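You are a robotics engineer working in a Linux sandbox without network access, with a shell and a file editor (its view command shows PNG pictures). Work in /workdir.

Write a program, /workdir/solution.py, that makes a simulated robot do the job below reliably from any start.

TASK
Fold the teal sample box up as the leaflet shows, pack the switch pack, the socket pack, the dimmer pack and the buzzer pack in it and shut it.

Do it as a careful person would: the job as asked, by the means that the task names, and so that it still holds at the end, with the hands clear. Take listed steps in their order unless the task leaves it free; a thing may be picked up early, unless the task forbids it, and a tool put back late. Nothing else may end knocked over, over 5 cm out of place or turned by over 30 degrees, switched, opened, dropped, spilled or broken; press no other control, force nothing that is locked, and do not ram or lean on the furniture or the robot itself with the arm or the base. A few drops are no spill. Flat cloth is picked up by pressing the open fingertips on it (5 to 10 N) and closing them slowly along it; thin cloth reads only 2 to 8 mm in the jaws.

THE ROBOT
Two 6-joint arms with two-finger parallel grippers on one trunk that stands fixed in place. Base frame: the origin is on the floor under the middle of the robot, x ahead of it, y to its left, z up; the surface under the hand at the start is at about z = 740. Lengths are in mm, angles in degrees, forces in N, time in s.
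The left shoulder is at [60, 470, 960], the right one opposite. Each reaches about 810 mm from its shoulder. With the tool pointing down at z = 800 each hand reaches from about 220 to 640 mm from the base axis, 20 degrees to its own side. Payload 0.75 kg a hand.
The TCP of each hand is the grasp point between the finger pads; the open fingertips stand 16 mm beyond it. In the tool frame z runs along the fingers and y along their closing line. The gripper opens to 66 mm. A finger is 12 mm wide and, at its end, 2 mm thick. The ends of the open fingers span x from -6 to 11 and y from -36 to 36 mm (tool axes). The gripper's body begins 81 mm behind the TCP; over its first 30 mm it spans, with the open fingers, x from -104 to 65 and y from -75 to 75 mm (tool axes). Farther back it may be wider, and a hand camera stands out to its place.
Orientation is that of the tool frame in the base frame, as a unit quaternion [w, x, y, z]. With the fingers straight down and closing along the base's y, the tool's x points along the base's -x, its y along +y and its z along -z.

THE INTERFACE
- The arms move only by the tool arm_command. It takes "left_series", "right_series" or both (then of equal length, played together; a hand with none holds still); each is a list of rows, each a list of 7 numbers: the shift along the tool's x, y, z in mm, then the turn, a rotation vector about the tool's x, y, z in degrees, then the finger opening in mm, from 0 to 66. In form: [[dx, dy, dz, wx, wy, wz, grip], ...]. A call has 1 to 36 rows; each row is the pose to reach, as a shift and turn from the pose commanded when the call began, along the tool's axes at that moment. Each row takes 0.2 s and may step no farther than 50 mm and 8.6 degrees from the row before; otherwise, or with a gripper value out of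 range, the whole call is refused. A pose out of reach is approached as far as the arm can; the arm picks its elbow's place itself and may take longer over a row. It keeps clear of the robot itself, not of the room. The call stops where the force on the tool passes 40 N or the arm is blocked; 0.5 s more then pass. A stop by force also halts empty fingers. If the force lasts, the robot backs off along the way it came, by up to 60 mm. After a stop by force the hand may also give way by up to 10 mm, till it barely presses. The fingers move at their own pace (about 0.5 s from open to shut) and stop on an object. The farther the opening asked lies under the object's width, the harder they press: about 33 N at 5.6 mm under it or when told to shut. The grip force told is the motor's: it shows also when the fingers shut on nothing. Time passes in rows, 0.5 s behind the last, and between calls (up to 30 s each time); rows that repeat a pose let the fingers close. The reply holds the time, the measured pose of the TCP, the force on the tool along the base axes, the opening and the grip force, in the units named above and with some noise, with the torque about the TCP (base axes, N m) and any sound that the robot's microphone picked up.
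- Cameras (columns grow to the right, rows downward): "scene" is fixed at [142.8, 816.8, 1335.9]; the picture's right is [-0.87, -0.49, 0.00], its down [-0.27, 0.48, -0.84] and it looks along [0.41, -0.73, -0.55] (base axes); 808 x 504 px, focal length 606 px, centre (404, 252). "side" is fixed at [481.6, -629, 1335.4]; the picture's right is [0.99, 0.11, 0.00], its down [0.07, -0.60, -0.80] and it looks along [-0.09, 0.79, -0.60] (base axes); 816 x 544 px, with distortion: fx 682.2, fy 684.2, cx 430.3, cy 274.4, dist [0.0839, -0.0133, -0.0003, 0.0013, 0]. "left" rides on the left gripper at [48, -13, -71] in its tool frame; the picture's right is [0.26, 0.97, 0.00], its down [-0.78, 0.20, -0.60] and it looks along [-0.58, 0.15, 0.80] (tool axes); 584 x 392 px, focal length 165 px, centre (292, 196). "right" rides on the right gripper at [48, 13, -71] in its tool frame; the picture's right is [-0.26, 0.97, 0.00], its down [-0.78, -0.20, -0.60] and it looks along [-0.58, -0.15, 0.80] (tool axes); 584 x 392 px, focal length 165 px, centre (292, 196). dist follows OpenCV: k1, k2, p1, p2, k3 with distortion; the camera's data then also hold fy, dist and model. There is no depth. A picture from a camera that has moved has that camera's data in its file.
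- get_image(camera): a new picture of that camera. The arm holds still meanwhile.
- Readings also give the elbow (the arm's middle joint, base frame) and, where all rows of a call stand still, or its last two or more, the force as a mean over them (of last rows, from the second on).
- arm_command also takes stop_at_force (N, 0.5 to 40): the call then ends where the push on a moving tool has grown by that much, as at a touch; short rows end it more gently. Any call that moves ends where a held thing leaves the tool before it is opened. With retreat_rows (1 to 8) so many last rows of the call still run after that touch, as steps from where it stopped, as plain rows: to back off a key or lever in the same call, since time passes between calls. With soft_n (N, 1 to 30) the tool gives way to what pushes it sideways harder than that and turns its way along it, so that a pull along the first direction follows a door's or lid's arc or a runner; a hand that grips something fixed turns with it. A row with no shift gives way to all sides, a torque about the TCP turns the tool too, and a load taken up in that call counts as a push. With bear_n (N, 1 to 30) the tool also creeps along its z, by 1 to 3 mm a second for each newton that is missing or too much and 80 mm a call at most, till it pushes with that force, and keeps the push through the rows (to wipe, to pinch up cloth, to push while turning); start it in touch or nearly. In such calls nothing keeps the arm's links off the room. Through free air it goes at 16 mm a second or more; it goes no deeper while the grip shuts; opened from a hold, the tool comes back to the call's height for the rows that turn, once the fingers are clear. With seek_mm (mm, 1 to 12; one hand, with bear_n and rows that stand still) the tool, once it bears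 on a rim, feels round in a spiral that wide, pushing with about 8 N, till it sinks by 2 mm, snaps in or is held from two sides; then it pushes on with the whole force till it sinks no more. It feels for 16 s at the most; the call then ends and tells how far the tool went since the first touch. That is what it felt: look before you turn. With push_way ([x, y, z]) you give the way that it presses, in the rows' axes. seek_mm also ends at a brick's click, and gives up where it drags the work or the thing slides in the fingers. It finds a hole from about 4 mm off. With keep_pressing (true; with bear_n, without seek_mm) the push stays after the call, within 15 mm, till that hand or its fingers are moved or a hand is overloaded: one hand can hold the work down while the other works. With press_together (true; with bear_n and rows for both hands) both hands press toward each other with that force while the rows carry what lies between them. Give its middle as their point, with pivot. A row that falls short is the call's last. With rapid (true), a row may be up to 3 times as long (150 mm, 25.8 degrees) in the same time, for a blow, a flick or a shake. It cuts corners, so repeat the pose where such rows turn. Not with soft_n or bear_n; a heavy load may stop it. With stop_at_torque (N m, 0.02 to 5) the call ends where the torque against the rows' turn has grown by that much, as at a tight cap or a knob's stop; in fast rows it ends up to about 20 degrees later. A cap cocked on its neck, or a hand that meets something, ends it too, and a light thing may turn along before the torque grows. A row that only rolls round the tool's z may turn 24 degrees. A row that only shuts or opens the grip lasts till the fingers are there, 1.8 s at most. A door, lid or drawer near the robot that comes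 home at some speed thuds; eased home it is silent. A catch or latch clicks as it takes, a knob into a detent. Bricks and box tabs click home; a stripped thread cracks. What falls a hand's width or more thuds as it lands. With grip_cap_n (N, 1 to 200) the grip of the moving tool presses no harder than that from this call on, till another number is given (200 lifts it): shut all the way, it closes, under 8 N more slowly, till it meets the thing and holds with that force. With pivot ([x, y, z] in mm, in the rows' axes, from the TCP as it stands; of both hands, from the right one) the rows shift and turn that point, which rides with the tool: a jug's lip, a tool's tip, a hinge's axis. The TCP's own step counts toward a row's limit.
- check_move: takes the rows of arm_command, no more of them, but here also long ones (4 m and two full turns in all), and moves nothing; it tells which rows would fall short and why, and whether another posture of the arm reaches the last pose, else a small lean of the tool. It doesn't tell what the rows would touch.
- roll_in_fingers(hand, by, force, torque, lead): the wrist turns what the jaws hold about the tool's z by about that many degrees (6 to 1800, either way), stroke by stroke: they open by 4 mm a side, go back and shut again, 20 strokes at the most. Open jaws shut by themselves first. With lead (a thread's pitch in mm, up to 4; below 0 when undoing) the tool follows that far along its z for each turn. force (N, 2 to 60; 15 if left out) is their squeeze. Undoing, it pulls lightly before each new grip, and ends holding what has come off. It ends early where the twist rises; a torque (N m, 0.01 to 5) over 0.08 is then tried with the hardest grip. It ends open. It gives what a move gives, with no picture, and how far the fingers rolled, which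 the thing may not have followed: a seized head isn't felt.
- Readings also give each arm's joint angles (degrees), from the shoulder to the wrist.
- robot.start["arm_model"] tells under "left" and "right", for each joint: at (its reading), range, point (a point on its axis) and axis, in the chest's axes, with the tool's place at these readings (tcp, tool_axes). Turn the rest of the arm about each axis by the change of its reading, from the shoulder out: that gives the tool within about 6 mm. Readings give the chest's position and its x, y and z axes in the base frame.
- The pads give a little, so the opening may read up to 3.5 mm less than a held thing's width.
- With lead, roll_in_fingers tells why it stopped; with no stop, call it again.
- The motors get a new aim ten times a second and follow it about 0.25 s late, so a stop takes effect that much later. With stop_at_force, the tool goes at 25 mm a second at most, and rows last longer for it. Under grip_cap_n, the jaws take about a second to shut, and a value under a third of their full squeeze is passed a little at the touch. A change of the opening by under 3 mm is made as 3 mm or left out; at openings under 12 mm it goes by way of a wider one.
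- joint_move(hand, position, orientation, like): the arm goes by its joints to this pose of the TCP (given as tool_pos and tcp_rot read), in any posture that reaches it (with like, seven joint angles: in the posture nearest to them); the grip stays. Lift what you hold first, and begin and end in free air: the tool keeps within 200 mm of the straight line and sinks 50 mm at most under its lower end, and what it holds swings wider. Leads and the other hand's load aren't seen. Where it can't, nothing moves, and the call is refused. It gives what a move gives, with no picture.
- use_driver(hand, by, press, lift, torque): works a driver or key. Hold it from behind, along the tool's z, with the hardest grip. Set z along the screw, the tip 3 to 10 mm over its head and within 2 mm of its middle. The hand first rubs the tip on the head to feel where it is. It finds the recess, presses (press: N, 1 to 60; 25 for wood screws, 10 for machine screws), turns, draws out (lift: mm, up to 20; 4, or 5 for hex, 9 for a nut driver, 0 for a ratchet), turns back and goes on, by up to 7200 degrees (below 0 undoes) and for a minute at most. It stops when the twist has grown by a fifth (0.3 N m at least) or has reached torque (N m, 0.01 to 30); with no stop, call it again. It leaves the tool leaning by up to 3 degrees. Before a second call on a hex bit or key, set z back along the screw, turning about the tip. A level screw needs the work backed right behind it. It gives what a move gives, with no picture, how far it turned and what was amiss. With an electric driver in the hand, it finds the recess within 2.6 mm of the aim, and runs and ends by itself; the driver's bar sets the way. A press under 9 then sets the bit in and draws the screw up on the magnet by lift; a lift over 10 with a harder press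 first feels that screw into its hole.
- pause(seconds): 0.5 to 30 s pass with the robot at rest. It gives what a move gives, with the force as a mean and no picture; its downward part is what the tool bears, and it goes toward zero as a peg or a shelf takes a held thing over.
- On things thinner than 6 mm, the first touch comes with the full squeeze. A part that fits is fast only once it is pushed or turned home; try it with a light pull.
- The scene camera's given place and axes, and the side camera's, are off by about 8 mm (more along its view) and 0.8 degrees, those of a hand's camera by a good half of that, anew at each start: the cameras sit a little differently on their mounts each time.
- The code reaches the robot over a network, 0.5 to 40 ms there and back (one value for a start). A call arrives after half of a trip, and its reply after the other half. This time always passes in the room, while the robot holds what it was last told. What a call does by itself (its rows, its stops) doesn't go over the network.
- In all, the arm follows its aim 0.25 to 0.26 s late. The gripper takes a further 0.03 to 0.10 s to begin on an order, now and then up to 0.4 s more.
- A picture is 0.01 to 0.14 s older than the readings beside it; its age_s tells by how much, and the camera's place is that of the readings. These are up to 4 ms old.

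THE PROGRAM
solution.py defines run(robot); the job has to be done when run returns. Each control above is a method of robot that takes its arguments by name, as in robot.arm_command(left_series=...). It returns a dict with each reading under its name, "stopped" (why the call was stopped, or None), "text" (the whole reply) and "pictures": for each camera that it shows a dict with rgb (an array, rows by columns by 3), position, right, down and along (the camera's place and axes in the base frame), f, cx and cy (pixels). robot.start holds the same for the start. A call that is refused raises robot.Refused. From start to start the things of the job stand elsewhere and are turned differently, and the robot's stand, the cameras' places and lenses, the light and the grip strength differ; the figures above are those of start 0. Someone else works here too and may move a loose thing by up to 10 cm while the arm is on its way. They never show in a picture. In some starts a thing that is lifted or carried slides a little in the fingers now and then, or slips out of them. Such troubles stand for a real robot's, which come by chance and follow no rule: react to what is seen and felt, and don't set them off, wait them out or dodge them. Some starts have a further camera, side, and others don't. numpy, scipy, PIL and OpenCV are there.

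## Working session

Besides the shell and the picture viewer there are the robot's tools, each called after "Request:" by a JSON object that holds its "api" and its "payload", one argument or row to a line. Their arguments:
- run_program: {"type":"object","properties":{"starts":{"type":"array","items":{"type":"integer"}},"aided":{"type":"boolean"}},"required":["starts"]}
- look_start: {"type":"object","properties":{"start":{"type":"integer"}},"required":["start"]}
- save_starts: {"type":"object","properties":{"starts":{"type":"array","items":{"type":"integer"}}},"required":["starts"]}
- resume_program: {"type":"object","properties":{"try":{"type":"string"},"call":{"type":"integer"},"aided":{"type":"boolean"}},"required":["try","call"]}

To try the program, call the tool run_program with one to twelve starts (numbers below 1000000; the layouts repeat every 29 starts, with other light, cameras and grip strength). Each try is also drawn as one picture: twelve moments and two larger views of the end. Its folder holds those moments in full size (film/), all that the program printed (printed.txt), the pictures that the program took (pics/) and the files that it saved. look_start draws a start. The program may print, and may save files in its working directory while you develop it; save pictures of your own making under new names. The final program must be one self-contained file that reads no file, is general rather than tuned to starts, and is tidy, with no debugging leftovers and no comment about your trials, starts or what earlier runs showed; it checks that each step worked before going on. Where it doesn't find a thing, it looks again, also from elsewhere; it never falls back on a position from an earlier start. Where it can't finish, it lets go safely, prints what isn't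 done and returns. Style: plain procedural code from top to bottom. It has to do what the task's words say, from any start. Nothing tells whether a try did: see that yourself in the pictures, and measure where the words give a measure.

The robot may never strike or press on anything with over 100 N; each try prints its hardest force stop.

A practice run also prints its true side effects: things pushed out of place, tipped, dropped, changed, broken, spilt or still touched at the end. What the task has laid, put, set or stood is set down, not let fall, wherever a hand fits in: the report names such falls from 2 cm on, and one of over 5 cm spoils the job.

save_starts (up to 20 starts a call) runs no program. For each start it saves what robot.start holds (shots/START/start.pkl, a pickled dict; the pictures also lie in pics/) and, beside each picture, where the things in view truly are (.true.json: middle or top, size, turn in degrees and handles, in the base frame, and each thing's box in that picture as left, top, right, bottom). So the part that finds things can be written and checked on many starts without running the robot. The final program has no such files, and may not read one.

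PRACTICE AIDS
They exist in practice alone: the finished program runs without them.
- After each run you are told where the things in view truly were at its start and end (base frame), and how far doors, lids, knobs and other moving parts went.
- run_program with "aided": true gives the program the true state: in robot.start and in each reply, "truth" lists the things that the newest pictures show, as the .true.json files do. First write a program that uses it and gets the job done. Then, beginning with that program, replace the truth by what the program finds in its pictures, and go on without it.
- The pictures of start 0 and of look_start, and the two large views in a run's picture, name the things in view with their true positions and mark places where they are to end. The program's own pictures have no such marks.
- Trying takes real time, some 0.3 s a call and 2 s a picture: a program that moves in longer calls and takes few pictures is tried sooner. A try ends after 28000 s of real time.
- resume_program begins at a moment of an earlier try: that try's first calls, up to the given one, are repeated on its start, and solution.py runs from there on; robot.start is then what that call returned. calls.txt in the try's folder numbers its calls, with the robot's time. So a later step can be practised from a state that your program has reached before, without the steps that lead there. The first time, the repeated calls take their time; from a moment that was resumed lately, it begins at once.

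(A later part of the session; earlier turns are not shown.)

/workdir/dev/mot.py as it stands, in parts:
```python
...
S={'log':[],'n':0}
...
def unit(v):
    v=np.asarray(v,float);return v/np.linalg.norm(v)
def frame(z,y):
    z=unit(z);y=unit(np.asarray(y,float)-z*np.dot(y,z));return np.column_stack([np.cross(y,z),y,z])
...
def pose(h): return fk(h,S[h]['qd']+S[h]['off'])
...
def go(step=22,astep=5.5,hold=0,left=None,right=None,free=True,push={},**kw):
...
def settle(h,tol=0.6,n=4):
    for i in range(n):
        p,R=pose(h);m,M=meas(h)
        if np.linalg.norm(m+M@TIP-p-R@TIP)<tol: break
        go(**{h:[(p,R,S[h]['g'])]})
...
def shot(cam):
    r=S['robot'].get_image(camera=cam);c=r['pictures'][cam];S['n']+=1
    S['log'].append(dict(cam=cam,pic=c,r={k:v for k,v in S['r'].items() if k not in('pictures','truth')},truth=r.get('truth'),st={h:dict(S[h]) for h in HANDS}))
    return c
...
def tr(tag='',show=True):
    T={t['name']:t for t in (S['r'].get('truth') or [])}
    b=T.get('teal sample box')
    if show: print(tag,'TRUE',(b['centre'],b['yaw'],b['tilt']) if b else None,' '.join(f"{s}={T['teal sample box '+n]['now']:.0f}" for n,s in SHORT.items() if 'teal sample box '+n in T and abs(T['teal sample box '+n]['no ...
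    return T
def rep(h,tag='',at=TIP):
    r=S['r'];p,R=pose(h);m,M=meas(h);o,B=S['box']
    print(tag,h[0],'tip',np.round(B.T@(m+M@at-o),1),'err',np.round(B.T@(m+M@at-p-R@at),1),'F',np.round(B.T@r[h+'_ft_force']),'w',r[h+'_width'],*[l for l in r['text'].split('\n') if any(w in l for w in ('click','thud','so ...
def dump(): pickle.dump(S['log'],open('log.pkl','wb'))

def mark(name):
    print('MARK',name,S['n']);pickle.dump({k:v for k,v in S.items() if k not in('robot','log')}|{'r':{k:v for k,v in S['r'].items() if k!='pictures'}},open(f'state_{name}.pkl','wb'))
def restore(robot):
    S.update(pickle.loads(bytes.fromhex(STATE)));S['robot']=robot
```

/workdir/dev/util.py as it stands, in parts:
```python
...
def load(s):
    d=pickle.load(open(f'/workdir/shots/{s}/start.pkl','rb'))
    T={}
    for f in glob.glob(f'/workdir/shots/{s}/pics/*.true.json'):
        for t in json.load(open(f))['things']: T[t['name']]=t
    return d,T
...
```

Request:
{"api": "resume_program", "payload": {
  "try": "010_start22",
  "call": 34,
  "aided": true
}}

```text
start 22: the program ran to its end; ended at 114 s after 22 calls; force stops 0; side effects: none; picture: runs/012_start22/film.png
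truly, at the start (base frame, mm): teal sample box middle [428.0, 41.0, 741.0], turned 14.0 degrees; switch pack middle [501.0, -218.0, 755.0], turned -112.0 degrees; teal sample box inside top [428.0, 43.0, 743.0], turned 14.0 degrees; socket pack middle [313.0, -176.0, 755.0], turned 165.0 degrees; dimmer pack middle [417.0, -245.0, 755.0], turned -53.0 degrees; buzzer pack middle [458.0, -336.0, 755.0], turned -139.0 degrees; teal sample box left side middle [322.0, 14.0, 741.0], turned to -0.0 degrees (shut 90.0, open 0.0); teal sample box left back ear middle [299.0, 105.0, 741.0], turned to 0.0 degrees (shut 90.0, open 0.0); teal sample box left front ear middle [346.0, -78.0, 741.0], turned to -0.0 degrees (shut 90.0, open 0.0); teal sample box back wall middle [405.0, 133.0, 741.0], turned to -0.0 degrees (shut 90.0, open 0.0); teal sample box front wall middle [452.0, -50.0, 741.0], turned to -0.0 degrees (shut 90.0, open 0.0); teal sample box left lid wing middle [287.0, 197.0, 741.0], turned to 0.0 degrees (shut 90.0, open 0.0); teal sample box wall top middle [459.0, -78.0, 741.0], turned to -0.0 degrees (shut 90.0, open 0.0); teal sample box inner wall middle [466.0, -105.0, 741.0], turned to -0.0 degrees (shut 90.0, open 0.0); teal sample box lid middle [383.0, 219.0, 741.0], turned to -0.0 degrees (shut 90.0, open 0.0); teal sample box right side middle [534.0, 68.0, 741.0], turned to -0.0 degrees (shut 90.0, open 0.0)
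truly, at the end (base frame, mm): teal sample box middle [432.0, 42.0, 742.0], turned 15.0 degrees; switch pack middle [501.0, -218.0, 755.0], turned -112.0 degrees; teal sample box inside top [431.0, 44.0, 743.0], turned 15.0 degrees; socket pack middle [313.0, -176.0, 755.0], turned 165.0 degrees; dimmer pack middle [417.0, -245.0, 755.0], turned -53.0 degrees; buzzer pack middle [458.0, -336.0, 755.0], turned -139.0 degrees; teal sample box left side middle [326.0, 15.0, 742.0], turned to 0.0 degrees (shut 90.0, open 0.0); teal sample box left back ear middle [303.0, 105.0, 742.0], turned to 0.1 degrees (shut 90.0, open 0.0); teal sample box left front ear middle [350.0, -77.0, 742.0], turned to 0.0 degrees (shut 90.0, open 0.0); teal sample box back wall middle [408.0, 133.0, 742.0], turned to -0.0 degrees (shut 90.0, open 0.0); teal sample box front wall middle [455.0, -49.0, 742.0], turned to 0.2 degrees (shut 90.0, open 0.0); teal sample box wall top middle [463.0, -77.0, 742.0], turned to 0.0 degrees (shut 90.0, open 0.0); teal sample box left lid wing middle [290.0, 198.0, 742.0], turned to 0.1 degrees (shut 90.0, open 0.0); teal sample box lid middle [386.0, 219.0, 742.0], turned to 0.0 degrees (shut 90.0, open 0.0); teal sample box inner wall middle [470.0, -104.0, 742.0], turned to 0.0 degrees (shut 90.0, open 0.0); teal sample box right side middle [537.0, 69.0, 742.0], turned to 0.0 degrees (shut 90.0, open 0.0)
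truly, parts that move: teal sample box left side turns from 90 (shut) to 0 (open) degrees: -0 at the start, -0 to 15.3 on the way, 0 at the end; teal sample box left back ear turns from 90 (shut) to 0 (open) degrees: 0 at the start, 0 to 0.1 on the way, 0.1 at the end; teal sample box left front ear turns from 90 (shut) to 0 (open) degrees: -0 at the start, -0 to -0 on the way, 0 at the end; teal sample box back wall turns from 90 (shut) to 0 (open) degrees: -0 at the start, -0 to -0 on the way, -0 at the end; teal sample box front wall turns from 90 (shut) to 0 (open) degrees: -0 at the start, -0 to 0.2 on the way, 0.2 at the end; teal sample box left lid wing turns from 90 (shut) to 0 (open) degrees: 0 at the start, 0 to 0.1 on the way, 0.1 at the end; teal sample box wall top turns from 90 (shut) to 0 (open) degrees: -0 at the start, -0 to -0 on the way, 0 at the end; teal sample box inner wall turns from 90 (shut) to 0 (open) degrees: -0 at the start, -0 to -0 on the way, 0 at the end
above A l tip [-73.6  18.2  16.4] err [ 0.4 -1.8  1.4] F [-0.  2. -6.] w 66.1
    B l tip [-139.6   18.4   13.7] err [ 0.4 -1.6  1. ] F [-0.  2. -6.] w 66.1
press A l tip [-73.6  20.1   3. ] err [ 0.4  0.1 -1. ] F [  4. -16.  15.] w 66.1
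    B l tip [-139.6   20.5    0.4] err [ 0.4  0.5 -1.3] F [  4. -16.  15.] w 66.1
close A l tip [-80.6  20.6   3.1] err [ 0.   0.6 -0.9] F [ 2. -4. 14.] w 52.8
    B l tip [-133.3   20.6    0.6] err [ 0.1  0.6 -1.3] F [ 2. -4. 14.] w 52.8
 TRUE ([429.0, 42.0, 741.0], 14.0, 0) 
tilt A l tip [-82.7  21.4   3.3] err [-1.3  1.4 -0.5] F [-8. 12. 13.] w 49.3
    B l tip [-130.8   21.6   13.9] err [-1.4  1.6 -1. ] F [-8. 12. 13.] w 49.3
 TRUE ([429.0, 42.0, 741.0], 14.0, 0) LS=15
40 A l tip [-87.1  21.9   3.1] err [-4.8  1.9 -1. ] F [-10.  15.  15.] w 39.4
    B l tip [-125.    22.    13.9] err [-4.9  2.  -1. ] F [-10.  15.  15.] w 39.4
 TRUE ([431.0, 43.0, 742.0], 14.0, 0) 
25 A l tip [-90.1  22.6   3.1] err [-7.6  2.6 -1. ] F [-13.  19.  18.] w 24.1
    B l tip [-113.2   22.6    9.9] err [-7.6  2.6 -0.9] F [-13.  19.  18.] w 24.1
 TRUE ([430.0, 43.0, 742.0], 14.0, 0) 
12 A l tip [-81.5  19.7   3.3] err [-0.4 -0.3 -1.7] F [  8. -21.  -7.] w 11.9
    B l tip [-93.3  19.7   4.4] err [-0.4 -0.3 -1.7] F [  8. -21.  -7.] w 11.9
 TRUE ([432.0, 42.0, 742.0], 15.0, 0) 
MARK up 56
```

View /workdir/tmp/b.png

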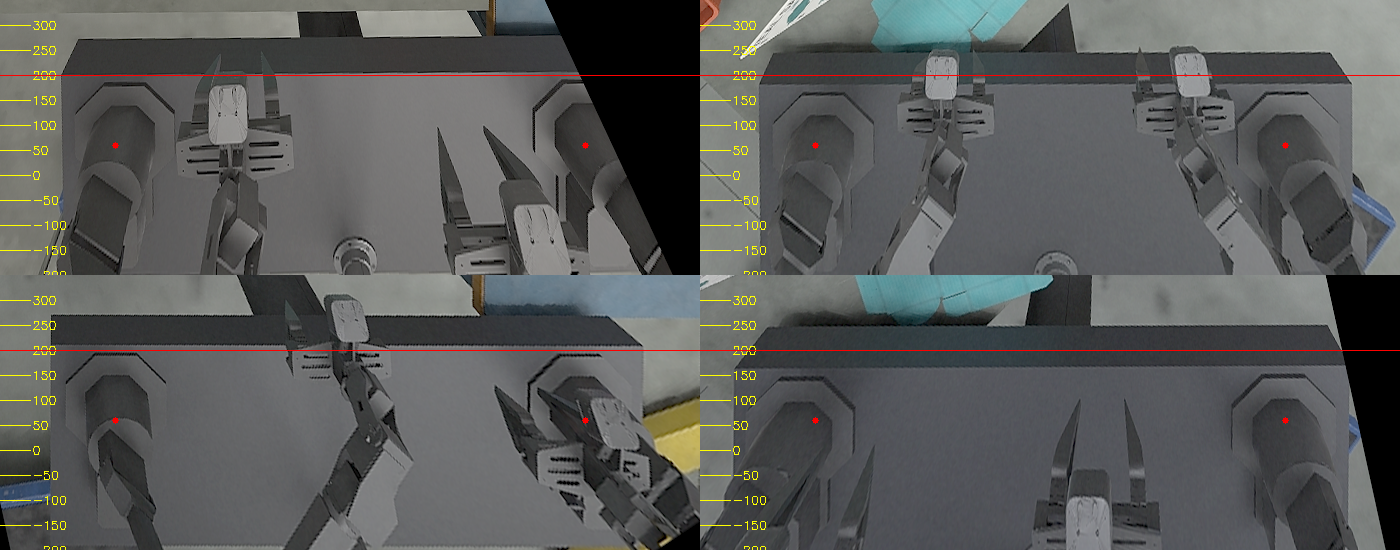

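```bash
cd /workdir; ls dev runs; cat dev/mk.sh; cat dev/kin.py
```

```text
dev:
cal.py
e1.py
fit1.py
fit2.py
kin.py
lib0.py
maps.py
mk.sh
mont.py
mot.py
plot.py
util.py
v1.py
v2.py
v3.py
v4.py

runs:
003_start22
004_start22
004_start6
005_start22
006_start22
007_start22
008_start22
008_start44
009_start22
010_start22
011_start22
012_start22
#!/bin/bash
# usage: mk.sh [-s run name] files...
cd /workdir/dev
if [ "$1" = "-s" ]; then
python3 -c "
import glob,pickle
f=glob.glob('/workdir/runs/$2*/state_$3.pkl')[0];b=open(f,'rb').read();print('STATE=%r'%b.hex())
import sys;print('resume',f.split('/')[-2],pickle.loads(b)['n'],file=sys.stderr)" > ../solution.py; shift 3
else : > ../solution.py; fi
cat "$@" >> ../solution.py
import numpy as np
from scipy.spatial.transform import Rotation as Rot
def q2R(q): return Rot.from_quat([q[1],q[2],q[3],q[0]]).as_matrix()
def rv(v): return Rot.from_rotvec(np.radians(v)).as_matrix()
def lg(R): return np.degrees(Rot.from_matrix(R).as_rotvec())
def Rx(a):
    c,s=np.cos(np.radians(a)),np.sin(np.radians(a)); return np.array([[1,0,0],[0,c,-s],[0,s,c]])
def Ry(a):
    c,s=np.cos(np.radians(a)),np.sin(np.radians(a)); return np.array([[c,0,s],[0,1,0],[-s,0,c]])
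def Rz(a):
    c,s=np.cos(np.radians(a)),np.sin(np.radians(a)); return np.array([[c,-s,0],[s,c,0],[0,0,1]])
SGN={'left':1,'right':-1}
UP,OFF,FORE,HAND=300.0,59.55,300.0,199.7
QLO=np.array([-175,-104,2,-175,-105,-175.]);QHI=np.array([175,70,178,175,126,175.])
TOOL=Ry(90)
def fk(h,q,full=False):
    s=SGN[h];sh=np.array([60,470.*s,960])
    R=Rz(-s*q[0])@Ry(q[1]);e=sh+R@[OFF,0,UP]
    R=R@Ry(q[2]-90);w=e+R@[FORE,0,0]
    R=R@Rx(-s*q[3])@Ry(q[4])@Rx(-s*q[5])
    p=w+R@[HAND,0,0]
    if full: return p,R@TOOL,e,w
    return p,R@TOOL
def ik(h,p,R,like=None):
    s=SGN[h];d=p-R[:,2]*HAND-np.array([60,470.*s,960])
    az=np.degrees(np.arctan2(d[1],d[0]));r=np.hypot(d[0],d[1]);L=np.hypot(UP,OFF);D=np.hypot(r,d[2])
    c=(L*L+D*D-FORE*FORE)/(2*L*D)
    if abs(c)>1: return None
    el=np.degrees(np.arctan2(d[2],r)+np.arccos(c))
    q1=90-el-np.degrees(np.arctan2(OFF,UP))
    fp=-np.degrees(np.arctan2(d[2]-L*np.sin(np.radians(el)),r-L*np.cos(np.radians(el))))
    M=(Rz(az)@Ry(fp)).T@R@TOOL.T
    b=np.degrees(np.arccos(np.clip(M[0,0],-1,1)));a=np.degrees(np.arctan2(M[1,0],-M[2,0]));g=np.degrees(np.arctan2(M[0,1],M[0,2]))
    q=np.array([-s*az,q1,fp-q1+90,-s*a,b,-s*g])
    if like is not None:
        q2=q.copy();q2[3]=(q[3]+360)%360-180;q2[4]=-b;q2[5]=(q[5]+360)%360-180
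        if np.abs(q2-like).sum()<np.abs(q-like).sum(): q=q2
    return q
def q6(r,h): return np.delete(np.array(r[h+'_joint angles'],float),2)
```

```bash
cd /workdir; cat dev/mot.py; cat dev/cal.py; cat dev/e1.py
```

```text
import time, pickle
S={'log':[],'n':0}
HANDS=('left','right')
ELO=np.array([-.17,.1,-.1,-.17,-.27,-.22]);EHI=np.array([.17,2.1,.8,.17,.27,.22])
KQ=np.radians([200,220,220,60,100,20])
DOWN=np.diag([-1.,1,-1]);EZ=np.array([0,0,1.]);TIP=np.array([3.8,0,16])
def unit(v):
    v=np.asarray(v,float);return v/np.linalg.norm(v)
def frame(z,y):
    z=unit(z);y=unit(np.asarray(y,float)-z*np.dot(y,z));return np.column_stack([np.cross(y,z),y,z])
def jac(h,q,at=np.zeros(3)):
    p,R=fk(h,q);J=np.zeros((6,6));t=p+R@at
    for j in range(6):
        d=q.copy();d[j]+=0.01;p1,R1=fk(h,d);J[:3,j]=(p1+R1@at-t)/.01;J[3:,j]=lg(R1@R.T)/.01
    return J
def qread(r,h):
    q=q6(r,h);p,R=fk(h,q);J=jac(h,q);w=np.array([1/.12]*3+[1/.06]*3);A=J*w[:,None]
    e=np.r_[np.array(r[h+'_tool_pos'])-p,lg(q2R(r[h+'_tcp_rot'])@R.T)]*w
    return q+np.linalg.solve(A.T@A+np.eye(6)/.035**2,A.T@e)
def init(robot):
    S['robot']=robot;r=robot.start;S['r']=r
    for h in HANDS:
        q=qread(r,h);S[h]=dict(qc=q-(ELO+EHI)/2,q=q,qm=q.copy(),qd=q.copy(),g=r[h+'_width'],off=np.zeros(6))
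def pose(h): return fk(h,S[h]['qd']+S[h]['off'])
def meas(h): return fk(h,S[h]['qm']+S[h]['off'])
def path(h,wps,step,astep):
    p,R=pose(h);out=[]
    for p1,R1,g1 in wps:
        p1=np.array(p1,float);w=lg(R.T@R1)
        n=max(1,int(np.ceil(max(np.linalg.norm(p1-p)/step,np.linalg.norm(w)/astep)-1e-6)))
        out+=[(p+(p1-p)*i/n,R@rv(w*i/n),g1) for i in range(1,n+1)]
        p,R=p1,R1
    return out
def go(step=22,astep=5.5,hold=0,left=None,right=None,free=True,push={},**kw):
    P={h:path(h,w,step,astep) for h,w in (('left',left),('right',right)) if w}
    n=max(len(v) for v in P.values())+hold
    for h in P: P[h]+=[P[h][-1]]*(n-len(P[h]))
    for k in range(0,n,36):
        a={};end={}
        for h in P:
            c=S[h];p0,R0=fk(h,c['qc']);q=c['q'].copy();e=np.clip(q-c['qc']+c.get('f',0),ELO,EHI);rows=[]
            for p,R,g in P[h][k:k+36]:
                qd=ik(h,p,R,q+c['off'])
                if qd is None: raise RuntimeError(f'{h} cannot reach {np.round(p)}')
                qd=qd-c['off'];e=np.clip(e-12*(qd-q)*(EHI-ELO),ELO,EHI);q=qd;f=np.zeros(6)
                if h in push:
                    f=jac(h,q,TIP)[:3].T@np.array(push[h],float)*(0.0573/KQ)
                    e=np.clip(e-4*f*(EHI-ELO),ELO,EHI)
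                pc,Rc=fk(h,qd-e+f);rows.append([float(x) for x in (*(R0.T@(pc-p0)),*lg(R0.T@Rc),g)])
            a[h+'_series']=rows;end[h]=(q,q-e+f,g,e,f)
        r=S['robot'].arm_command(**a,**kw);S['r']=r;S['n']+=1
        for h in HANDS:
            c=S[h];q=qread(r,h);moved=np.abs(q-c['qm'])>0.2;c['qm']=q
            if r['stopped'] and (h in P or 'measured one' in r['stopped']):
                c.update(q=q,qd=q.copy(),qc=q-(0 if 'measured one' in r['stopped'] else (ELO+EHI)/2),f=0)
            elif h in P:
                qd,qc,g,e,f=end[h];fr=free and h not in push
                if fr:
                    at=((e<=ELO+1e-6)|(e>=EHI-1e-6))&moved
                    qc=np.where(at,qc+0.7*(q-qd),q-np.clip(q-qc,ELO,EHI))
                c.update(q=q.copy() if fr else qd.copy(),qd=qd,qc=qc,g=g,f=f)
        if r['stopped']: print('STOP',r['stopped'][:110]);break
    return r
def settle(h,tol=0.6,n=4):
    for i in range(n):
        p,R=pose(h);m,M=meas(h)
        if np.linalg.norm(m+M@TIP-p-R@TIP)<tol: break
        go(**{h:[(p,R,S[h]['g'])]})
def jgo(h,p,R,g,**kw):
    q0=S[h]['qd']+S[h]['off'];q=ik(h,p,R);m=int(np.abs(q-q0).max()/5)+1
    return go(**{h:[(*fk(h,q0+(q-q0)*i/m),g) for i in range(1,m+1)]},step=35,astep=7,**kw)
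def shot(cam):
    r=S['robot'].get_image(camera=cam);c=r['pictures'][cam];S['n']+=1
    S['log'].append(dict(cam=cam,pic=c,r={k:v for k,v in S['r'].items() if k not in('pictures','truth')},truth=r.get('truth'),st={h:dict(S[h]) for h in HANDS}))
    return c
SHORT={'left side':'LS','right side':'RS','left front ear':'LF','right front ear':'RF','left back ear':'LB','right back ear':'RB','front wall':'FW','wall top':'WT','inner wall':'IW','back wall':'BW','lid':'LID','left lid wing':'LW','right lid wing':'RW','lid flap':'FL'}
def tr(tag='',show=True):
    T={t['name']:t for t in (S['r'].get('truth') or [])}
    b=T.get('teal sample box')
    if show: print(tag,'TRUE',(b['centre'],b['yaw'],b['tilt']) if b else None,' '.join(f"{s}={T['teal sample box '+n]['now']:.0f}" for n,s in SHORT.items() if 'teal sample box '+n in T and abs(T['teal sample box '+n]['now'])>=0.5))
    return T
def rep(h,tag='',at=TIP):
    r=S['r'];p,R=pose(h);m,M=meas(h);o,B=S['box']
    print(tag,h[0],'tip',np.round(B.T@(m+M@at-o),1),'err',np.round(B.T@(m+M@at-p-R@at),1),'F',np.round(B.T@r[h+'_ft_force']),'w',r[h+'_width'],*[l for l in r['text'].split('\n') if any(w in l for w in ('click','thud','sound','heard'))])
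def dump(): pickle.dump(S['log'],open('log.pkl','wb'))

def mark(name):
    print('MARK',name,S['n']);pickle.dump({k:v for k,v in S.items() if k not in('robot','log')}|{'r':{k:v for k,v in S['r'].items() if k!='pictures'}},open(f'state_{name}.pkl','wb'))
def restore(robot):
    S.update(pickle.loads(bytes.fromhex(STATE)));S['robot']=robot
import cv2
from scipy.ndimage import map_coordinates
from scipy.optimize import least_squares
HALF=[[0,-175],[29,-175],[30,-178],[61,-178],[62,-175],[78.5,-175],[81.5,-126],[81.5,-119],[85,-119],[88.5,-126.5],[122.3,-126.5],[132.3,-106.3],[132.3,-66],[134.2,-66],[134.2,66],[132.3,66],[132.3,102.8],[122.3,123],[87.5,123],[84,119],[80,119],[79.7,124.9],[88.2,127.1],[95.8,132],[103.2,139.5],[112.4,153],[121.7,171.2],[121.7,224.1],[79.9,240.7],[80,248],[74.7,248.2],[63.1,289],[0,289]]
RC=np.array([[.2563,.9666,0],[-.7759,.2057,-.5964],[-.5765,.1528,.8027]]).T
def mount(rgb,h):
    o=corners(rgb,h);m=0
    for k,ref in ((0,[8.9,0,16]),(1,[-1.3,0,16])):
        r=[RC@np.r_[(o[j][k]-[291.5,195.5])/164.8,1] for j in range(2)];x=np.linalg.lstsq(np.c_[-r[0],r[1]],[0,66.5,0],rcond=None)[0];m=m+(np.array(ref)-(r[0]*x[0]+r[1]*x[1])/2)*(.65,.35)[k]
    R=Rot.from_matrix(RC).as_matrix()
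    if h=='right': m=m*[1,-1,1];R=np.diag([1,-1,1])@R@np.diag([-1,1,1])
    return m,R
def outline(H):
    H=np.array(H,float);return np.vstack([H,H[-2:0:-1]*[-1,1]])
def samples(poly,step=5):
    P=[];Tn=[];I=[]
    for i,(a,b) in enumerate(zip(poly,np.roll(poly,-1,0))):
        L=np.linalg.norm(b-a)
        if L<8: continue
        n=int((L-4)/step)+1
        for t in (np.arange(n)+.5)/n: s=(2+t*(L-4))/L;P.append(a+(b-a)*s);Tn.append((b-a)/L);I.append((i,s))
    return np.array(P),np.array(Tn),np.array(I)
def teal(rgb):
    f=cv2.GaussianBlur(rgb.astype(np.float32),(0,0),0.7);return (f[...,1]+f[...,2])/2-f[...,0]-np.maximum(0,f[...,2]-f[...,1]-15)*1.5,f.max(2)
def pr(R,t,P,c):
    X=(P-t)@R;z=np.where(X[:,2]>5,X[:,2],np.nan);return np.stack([c['cx']-.5+c['f']*X[:,0]/z,c['cy']-.5+c['f']*X[:,1]/z],1)
def track(c,R,t,poly,z=3.0,ranges=(30,20,10,5,3,3)):
    L,V=teal(c['rgb']);P2,T2,I=samples(poly);P=np.c_[P2,np.full(len(P2),z)];Tn=np.c_[T2,np.zeros(len(P2))];N3=np.cross(Tn,[0,0,1.])
    for rg in ranges:
        u=pr(R,t,P,c);d=pr(R,t,P+Tn*.5,c)-u;n=np.stack([d[:,1],-d[:,0]],1);n/=np.linalg.norm(n,axis=1)[:,None];n*=np.sign(((pr(R,t,P+N3*.5,c)-u)*n).sum(1))[:,None]
        ok=np.isfinite(n).all(1)&(u[:,0]>5)&(u[:,0]<578)&(u[:,1]>5)&(u[:,1]<386)
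        s=np.arange(-rg-4,rg+4.01,.5);pts=u[ok,None]+n[ok,None]*s[:,None]
        l=map_coordinates(L,[pts[...,1],pts[...,0]],order=1,mode='nearest');v=map_coordinates(V,[pts[...,1],pts[...,0]],order=1,mode='nearest')
        g=l[:,6:-10]-l[:,10:-6];good=(l[:,:-16]>25)&(l[:,16:]<0.4*l[:,:-16])&(v[:,16:]>0.35*v[:,:-16]);g=np.where(good,g,0)
        k=np.clip(g.argmax(1),1,g.shape[1]-2);ii=np.arange(len(k));a,b,e=g[ii,k-1],g[ii,k],g[ii,k+1];f=(a>0)&(b>8)&(e>0)&(b>=a)&(b>=e)
        off=s[8:-8][k]+.25*(a-e)/np.where(f,a-2*b+e-1e-6,1)
        idx=np.flatnonzero(ok)[f];tg=u[idx]+n[idx]*off[f,None];nn=n[idx]
        if len(idx)<20: return None
        for it in range(4):
            r=((pr(R,t,P[idx],c)-tg)*nn).sum(1);J=np.zeros((len(r),6))
            for j in range(6):
                dx=np.zeros(6);dx[j]=.01;J[:,j]=(((pr(rv(dx[3:])@R,t+dx[:3],P[idx],c)-tg)*nn).sum(1)-r)/.01
            w=1/(1+(r/(rg/6))**2);H=J.T@(J*w[:,None])+np.eye(6)*.01;dx=-np.linalg.solve(H,J.T@(w*r));R=rv(dx[3:])@R;t=t+dx[:3]
    return dict(R=R,t=t,P=P[idx],tg=tg,n=nn,r=r,I=I[idx],cov=np.linalg.inv(H),N3=N3[idx])
def fit_line(g,a,b,rg):
    d=(b-a)/np.linalg.norm(b-a);n=np.array([d[1],-d[0]]);t=np.linspace(0,1,max(6,int(np.linalg.norm(b-a))))[:,None];s=np.arange(-rg-1,rg+1.01,.25)
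    p=(a+(b-a)*t)[:,None]+n*s[:,None];v=map_coordinates(g,[p[...,1],p[...,0]],order=1);gr=v[:,8:]-v[:,:-8];k=np.clip(gr.argmax(1),1,gr.shape[1]-2);i=np.arange(len(k))
    A,Bq,C=gr[i,k-1],gr[i,k],gr[i,k+1];off=s[4:-4][k]+np.clip(.125*(A-C)/(A-2*Bq+C-1e-6),-.25,.25);w=np.clip(Bq,0,40)
    X=np.c_[np.ones(len(t)),t];co=np.array([np.median(off),0])
    for it in range(6): ww=w/(1+((off-X@co)/.4)**2)+1e-6;co=np.linalg.solve(X.T@(X*ww[:,None]),X.T@(ww*off))
    return a+n*co[0],b+n*(co[0]+co[1])
def cross(l,m):
    H=lambda p:np.r_[p,1];x=np.cross(np.cross(H(l[0]),H(l[1])),np.cross(H(m[0]),H(m[1])));return x[:2]/x[2]
def corners(rgb,h):
    if h=='right': rgb=rgb[:,::-1]
    v=cv2.GaussianBlur(rgb.max(2).astype(np.float32),(0,0),.7);out=[]
    for A0,B,C,D in (((236,152),(0,11),(-28,72),(-70,9)),((346,180),(-6,12),(2,62),(55,31))):
        A0=np.array(A0,float);B,C,D=(np.array(x,float) for x in (B,C,D));segs=[(D,0*D),(0*B,B),(B,C)] if A0[0]<292 else [(C,B),(B,0*B),(0*D,D)]
        P=[];N=[]
        for a,b in segs:
            d=(b-a)/np.linalg.norm(b-a);L=min(np.linalg.norm(b-a),35)
            for t in np.linspace(1,L-1,12): P.append((a+d*t) if np.linalg.norm(a)<np.linalg.norm(b) else b-d*t);N.append([d[1],-d[0]])
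        P=np.array(P);N=np.array(N);G=np.mgrid[-26:27,-26:27].reshape(2,-1).T+A0;S_=lambda q:np.log(map_coordinates(v,[q[...,1],q[...,0]],order=1)+15)
        sc=np.clip(S_(G[:,None]+P+2.5*N)-S_(G[:,None]+P-2.5*N),-.2,.5).mean(1);A=G[sc.argmax()]
        ls=[]
        for a,b in segs:
            l=(A+a+(b-a)*.08,A+a+(b-a)*.92) if np.linalg.norm(b-a)>20 else (A+a+(b-a)*.2,A+a+(b-a)*.8)
            for rg in (6 if np.linalg.norm(b-a)>20 else 3,2): l=fit_line(v,*l,rg)
            ls.append(l)
        if A0[0]>292: ls=ls[::-1]
        out.append((cross(ls[0],ls[1]),cross(ls[1],ls[2]),cross(ls[0],ls[2]),ls,sc.max()))
    return out

def campose(h,q=None):
    c=S[h];p,R=fk(h,(c['qm'] if q is None else q)+c['off']);return R@c['Rm'],p+R@c['m']
def calib_shot(h):
    c=shot(h);o,B=S['box'];R,t=campose(h)
    k=track(c,B.T@R,B.T@(t-o),outline(HALF),ranges=(24,16,10,5,3,3))
    if k is None or len(k['r'])<60 or np.median(np.abs(k['r']))>.25: print('calib miss',h);return
    S['obs'].append((h,S[h]['qm'].copy(),k['t'],k['R'],np.linalg.cholesky(np.linalg.inv(k['cov']*.3**2+np.diag([.25,.25,.25,.05,.05,.05])**2)).T,S['bi']))
    calib_solve()
def calib_solve():
    def res(x):
        out=[]
        for h,q,t,R,L,bi in S['obs']:
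            a=x[:12] if h=='left' else x[12:24];b=x[25+3*bi:28+3*bi];B=Rz(b[2]);p,Rt=fk(h,q+a[:6])
            out.append(L@np.r_[B.T@(p+Rt@(S[h]['m0']+a[9:12])-[b[0],b[1],740+x[24]])-t,lg(B.T@Rt@rv(a[6:9])@S[h]['Rm0']@R.T)])
        sd=[.7,.7,.7,2.5,2.5,2.5,.45,.45,.45,.4,.3,.5]
        return np.r_[np.concatenate(out),x[:24]/np.tile(sd,2),x[24]/.5,(x[25:]-S['x'][25:])/30]
    f=least_squares(res,S['x'],loss='soft_l1',f_scale=2,max_nfev=12);x=S['x']=f.x
    for h,a in (('left',x[:12]),('right',x[12:24])): S[h].update(off=a[:6].copy(),Rm=rv(a[6:9])@S[h]['Rm0'],m=S[h]['m0']+a[9:12])
    S['box']=(np.array([x[-3],x[-2],740+x[24]]),Rz(x[-1]));S['cres']=f.fun[:6*len(S['obs'])].reshape(-1,6)
def calibrate(robot,b):
    for h in HANDS:
        m,R=mount(robot.start['pictures'][h]['rgb'],h);S[h].update(m=m,m0=m,Rm=R,Rm0=R)
    S.update(obs=[],bi=0,x=np.r_[np.zeros(25),b],box=(np.array([b[0],b[1],740.]),Rz(b[2])))
    for h in HANDS: calib_shot(h)
    for h in HANDS:
        s=SGN[h];go(**{HANDS[s>0]:[([330,-s*300,950],DOWN,66)]})
        for (x,y,z),a,t,roll in (((400,200,870),0,0,0),((430,120,830),.7,.4,-70),((380,60,820),.7,-.5,30),((380,260,830),-.2,.4,70),((440,200,820),.2,-.5,-30),((370,60,840),.2,.2,100)):
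            p=np.array([x,y if s>0 else 60-y*.45,z],float);rad=unit([p[0]-60,p[1]-s*470,0]);tan=np.cross(EZ,rad)
            R=frame(-EZ+rad*(a+.3*(s<0))+tan*t*s,tan)@Rz(roll*s);jgo(h,p,R,66,hold=1);calib_shot(h)
        go(**{h:[(pose(h)[0]+[0,0,60],pose(h)[1],66)]});jgo(h,np.array([330,s*300,950.]),DOWN,66)
    print('cal',np.round(S['x'],2).tolist(),np.round(np.abs(S['cres']).max(1),1))
def save_state(): print('STATE',repr(pickle.dumps({k:S[k] for k in ('left','right','box')}).hex()))
def tilt(d,a,y):
    return frame(unit(d)*np.sin(np.radians(a))-EZ*np.cos(np.radians(a)),y)
def probe(h,p,R):
    p0,R0=fk(h,S[h]['qc']);t=S['robot'].check_move(**{h+'_series':[[float(x) for x in (*(R0.T@(p-p0)),*lg(R0.T@R),0)]]});S['n']+=1
    return t['text'][:170]
def run(robot):
    restore(robot)
    try:
        o,B=S['box'];W=lambda x,y,z:o+B@[x,y,z]
        def P(xa,za,a,g,y=20):
            R=B@tilt([-1,0,0],a,[1,0,0]);return (W(xa,y,za)-R@(TIP+[0,g/2,0]),R,g)
        A=lambda:TIP+[0,S['r']['left_width']/2,0]
        def show(tag): rep('left',tag+' A',A());rep('left','    B',A()*[1,-1,1])
        go(left=[P(-74,150,-2,66),P(-74,15,-2,66)]);settle('left');show('above')
        go(left=[P(-74,6,-2,66)]);settle('left')
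        push={'left':[0,0,-10]}
        go(left=[P(-74,4,-2,66)],push=push);show('press')
        go(left=[P(-77,4,-2,60),P(-80,4,-2.3,54),P(-81.5,4,-2.3,51)],push=push,hold=1);show('close');shot('left');tr()
        go(left=[P(-81.5,4,5,51),P(-82,4,13,48)],push=push,astep=3);show('tilt');shot('left');tr()
        go(left=[P(-82,4,16,40)],push=push,astep=3);show('40');shot('left');tr()
        go(left=[P(-82,4,16,25)],push=push,astep=3);show('25');shot('left');tr()
        go(left=[P(-81,5,5,12)],astep=3);show('12');shot('left');tr();shot('side');mark('up')
    finally: dump()
```

View /workdir/start0/pics/000_scene.png

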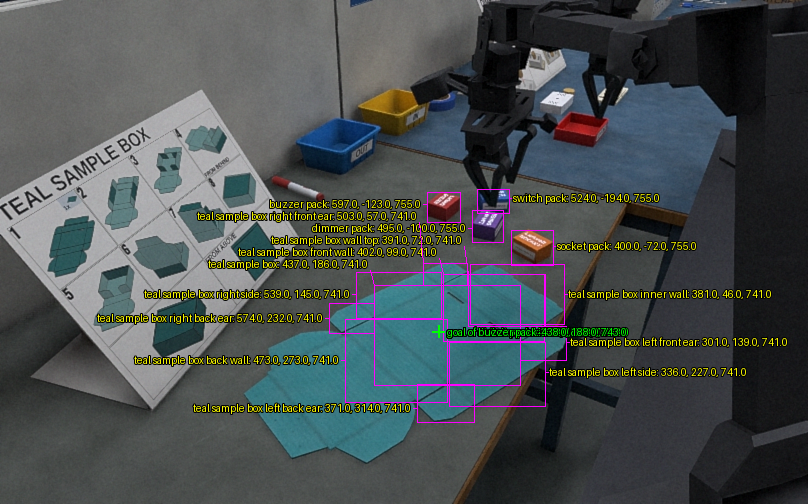

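View /workdir/runs/012_start22/film.png

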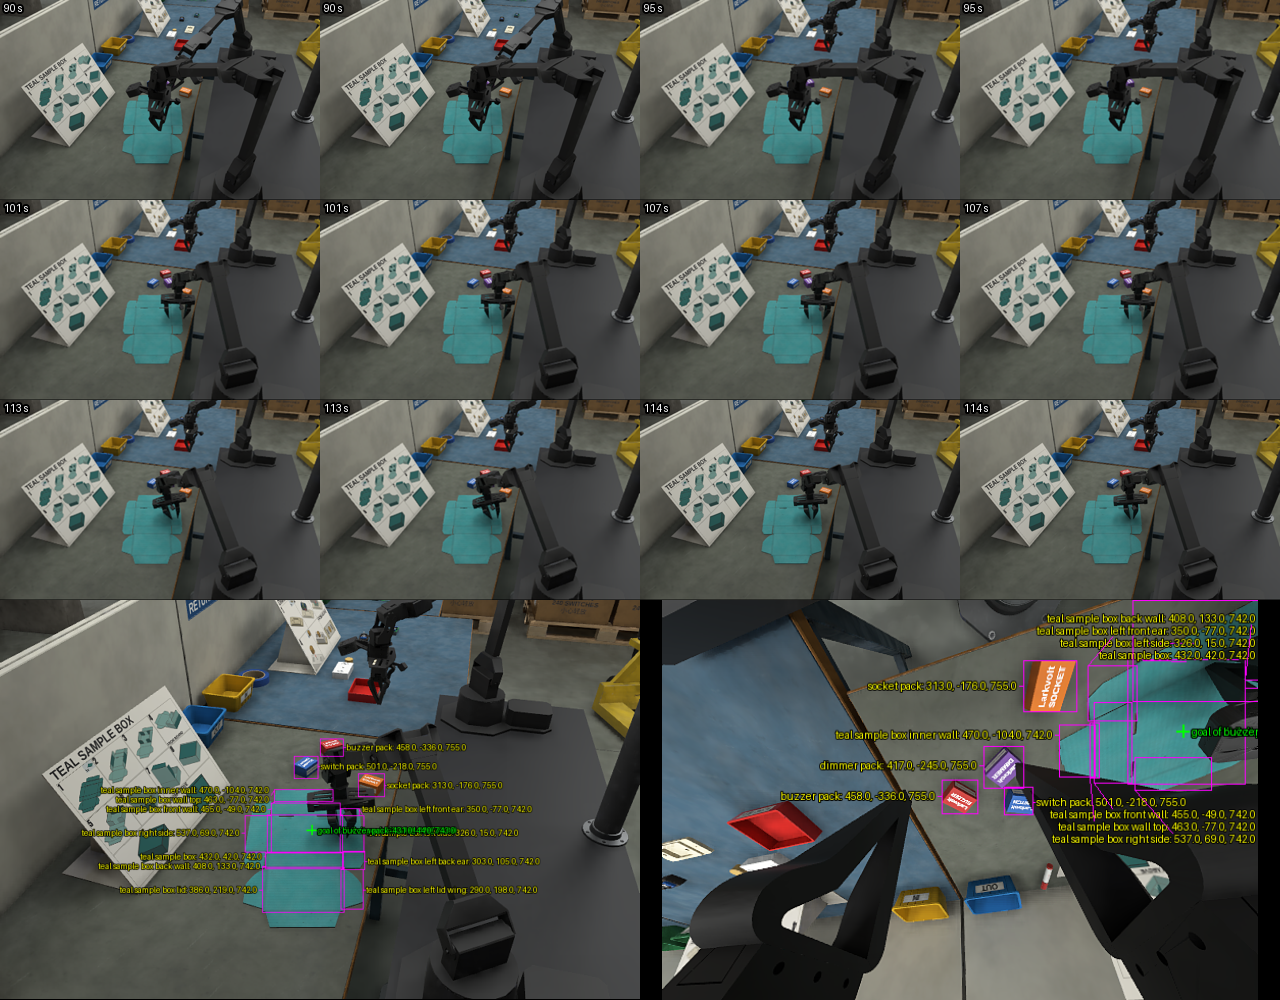

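```bash
cd /workdir; cat runs/012_start22/printed.txt | head -60; cat dev/mont.py dev/util.py; python3 -c "
import json
d=json.load(open('shots/22/pics/000_scene.true.json'))
for t in d: print(t)
" | cut -c1-420
```

```text
above A l tip [-73.6  18.2  16.4] err [ 0.4 -1.8  1.4] F [-0.  2. -6.] w 66.1
    B l tip [-139.6   18.4   13.7] err [ 0.4 -1.6  1. ] F [-0.  2. -6.] w 66.1
press A l tip [-73.6  20.1   3. ] err [ 0.4  0.1 -1. ] F [  4. -16.  15.] w 66.1
    B l tip [-139.6   20.5    0.4] err [ 0.4  0.5 -1.3] F [  4. -16.  15.] w 66.1
close A l tip [-80.6  20.6   3.1] err [ 0.   0.6 -0.9] F [ 2. -4. 14.] w 52.8
    B l tip [-133.3   20.6    0.6] err [ 0.1  0.6 -1.3] F [ 2. -4. 14.] w 52.8
 TRUE ([429.0, 42.0, 741.0], 14.0, 0) 
tilt A l tip [-82.7  21.4   3.3] err [-1.3  1.4 -0.5] F [-8. 12. 13.] w 49.3
    B l tip [-130.8   21.6   13.9] err [-1.4  1.6 -1. ] F [-8. 12. 13.] w 49.3
 TRUE ([429.0, 42.0, 741.0], 14.0, 0) LS=15
40 A l tip [-87.1  21.9   3.1] err [-4.8  1.9 -1. ] F [-10.  15.  15.] w 39.4
    B l tip [-125.    22.    13.9] err [-4.9  2.  -1. ] F [-10.  15.  15.] w 39.4
 TRUE ([431.0, 43.0, 742.0], 14.0, 0) 
25 A l tip [-90.1  22.6   3.1] err [-7.6  2.6 -1. ] F [-13.  19.  18.] w 24.1
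    B l tip [-113.2   22.6    9.9] err [-7.6  2.6 -0.9] F [-13.  19.  18.] w 24.1
 TRUE ([430.0, 43.0, 742.0], 14.0, 0) 
12 A l tip [-81.5  19.7   3.3] err [-0.4 -0.3 -1.7] F [  8. -21.  -7.] w 11.9
    B l tip [-93.3  19.7   4.4] err [-0.4 -0.3 -1.7] F [  8. -21.  -7.] w 11.9
 TRUE ([432.0, 42.0, 742.0], 15.0, 0) 
MARK up 56
import sys,glob,os,numpy as np,cv2
run=sorted(glob.glob('/workdir/runs/*'),key=os.path.getmtime)[-1] if sys.argv[1]=='last' else sorted(glob.glob('/workdir/runs/'+sys.argv[1]+'*'))[0]
fs=sorted(f for f in glob.glob(run+'/pics/*.png') if not os.path.basename(f).startswith('000'))
sel=sys.argv[2] if len(sys.argv)>2 else ':'
cols=int(sys.argv[3]) if len(sys.argv)>3 else 3
if len(sys.argv)>4: fs=[f for f in fs if any(c in os.path.basename(f) for c in sys.argv[4].split(','))]
print(len(fs),'pics')
fs=eval('fs['+sel+']') if ':' in sel else [fs[int(i)] for i in sel.split(',')]
w=min(1600//cols,816);h=int(w*0.67);ims=[]
for f in fs:
    im=cv2.imread(f);im=cv2.resize(im,(w,h),interpolation=cv2.INTER_AREA);im=(255*(im/255.)**0.8).astype(np.uint8)
    cv2.putText(im,os.path.basename(f)[:-4],(4,16),0,0.55,(0,255,255),2);ims.append(im)
while len(ims)%cols: ims.append(ims[0]*0)
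cv2.imwrite('/workdir/tmp/a.png',np.vstack([np.hstack(ims[i:i+cols]) for i in range(0,len(ims),cols)]))
import numpy as np, cv2, json, glob, pickle
def load(s):
    d=pickle.load(open(f'/workdir/shots/{s}/start.pkl','rb'))
    T={}
    for f in glob.glob(f'/workdir/shots/{s}/pics/*.true.json'):
        for t in json.load(open(f))['things']: T[t['name']]=t
    return d,T
def project(c,P):
    P=np.asarray(P,float)
    d=P-np.asarray(c['position'])
    x=d@np.asarray(c['right']);y=d@np.asarray(c['down']);z=d@np.asarray(c['along'])
    z=np.where(z>1,z,np.nan)
    x=x/z;y=y/z
    if c.get('dist') is not None:
        k1,k2,p1,p2,k3=c['dist'];r2=x*x+y*y
        k=1+k1*r2+k2*r2*r2+k3*r2**3
        x,y=x*k+2*p1*x*y+p2*(r2+2*x*x),y*k+p1*(r2+2*y*y)+2*p2*x*y
    return np.stack([c['cx']+c['f']*x,c['cy']+c.get('fy',c['f'])*y],-1)
def ortho(c,o,yaw,xr,yr,z,res):
    xs=np.arange(xr[0],xr[1],res);ys=np.arange(yr[1],yr[0],-res)
    X,Y=np.meshgrid(xs,ys);a=np.radians(yaw)
    P=np.stack([o[0]+X*np.cos(a)-Y*np.sin(a),o[1]+X*np.sin(a)+Y*np.cos(a),np.full_like(X,z)],-1)
    uv=np.nan_to_num(project(c,P),nan=-1).astype(np.float32)
    return cv2.remap(c['rgb'],uv[...,0],uv[...,1],cv2.INTER_CUBIC)
def save(p,im): cv2.imwrite(p,im[...,::-1])
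time_s
things
```

```bash
cd /workdir/dev; cat > e1.py <<'EOF'
def tilt(d,a,y):
    return frame(unit(d)*np.sin(np.radians(a))-EZ*np.cos(np.radians(a)),y)
def run(robot):
    restore(robot)
    try:
        o,B=S['box'];W=lambda x,y,z:o+B@[x,y,z]
        def P(xa,za,a,g,y=40,gc=None):
            R=B@tilt([-1,0,0],a,[1,0,0]);return (W(xa,y,za)-R@(TIP+[0,g/2,0]),R,g if gc is None else gc)
        A=lambda:TIP+[0,S['r']['left_width']/2,0]
        def show(tag): rep('left',tag+' A',A());rep('left','    B',A()*[1,-1,1]);tr()
        go(left=[P(-75,150,-2,66),P(-75,15,-2,66)]);settle('left')
        go(left=[P(-75,6,-2,66)]);settle('left')
        push={'left':[0,0,-10]}
        go(left=[P(-75,4,-2.2,66)],push=push)
        go(left=[P(-76,4,-2.4,59,gc=55)],push=push,hold=1);show('close')
        def arc(t,sq=3,xa=-76):
            e=np.array([-84-50.2*np.cos(np.radians(t))-1.0*np.sin(np.radians(t)),1.5+50.2*np.sin(np.radians(t))-1.0*np.cos(np.radians(t))])-[xa,3]
            g=np.linalg.norm(e);return P(xa,4,np.degrees(np.arctan2(e[1],-e[0])),g,gc=g-sq)
        for t in (10,20,30,40,50):
            go(left=[arc(t-5),arc(t)],push=push,astep=3);show(str(t));shot('left')
        p,R=pose('left');go(left=[(p+R@[0,-4,0],R,66)],push=push,hold=2);show('open');shot('left')
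        go(left=[(p+R@[0,-4,-40],R,66)]);show('away');shot('left');shot('side')
        robot.pause(seconds=10);S['r']=robot.pause(seconds=1);S['n']+=2;tr();mark('up')
    finally: dump()
EOF
./mk.sh -s 010 cal kin.py mot.py cal.py e1.py
```

```text
resume 010_start22 34
```

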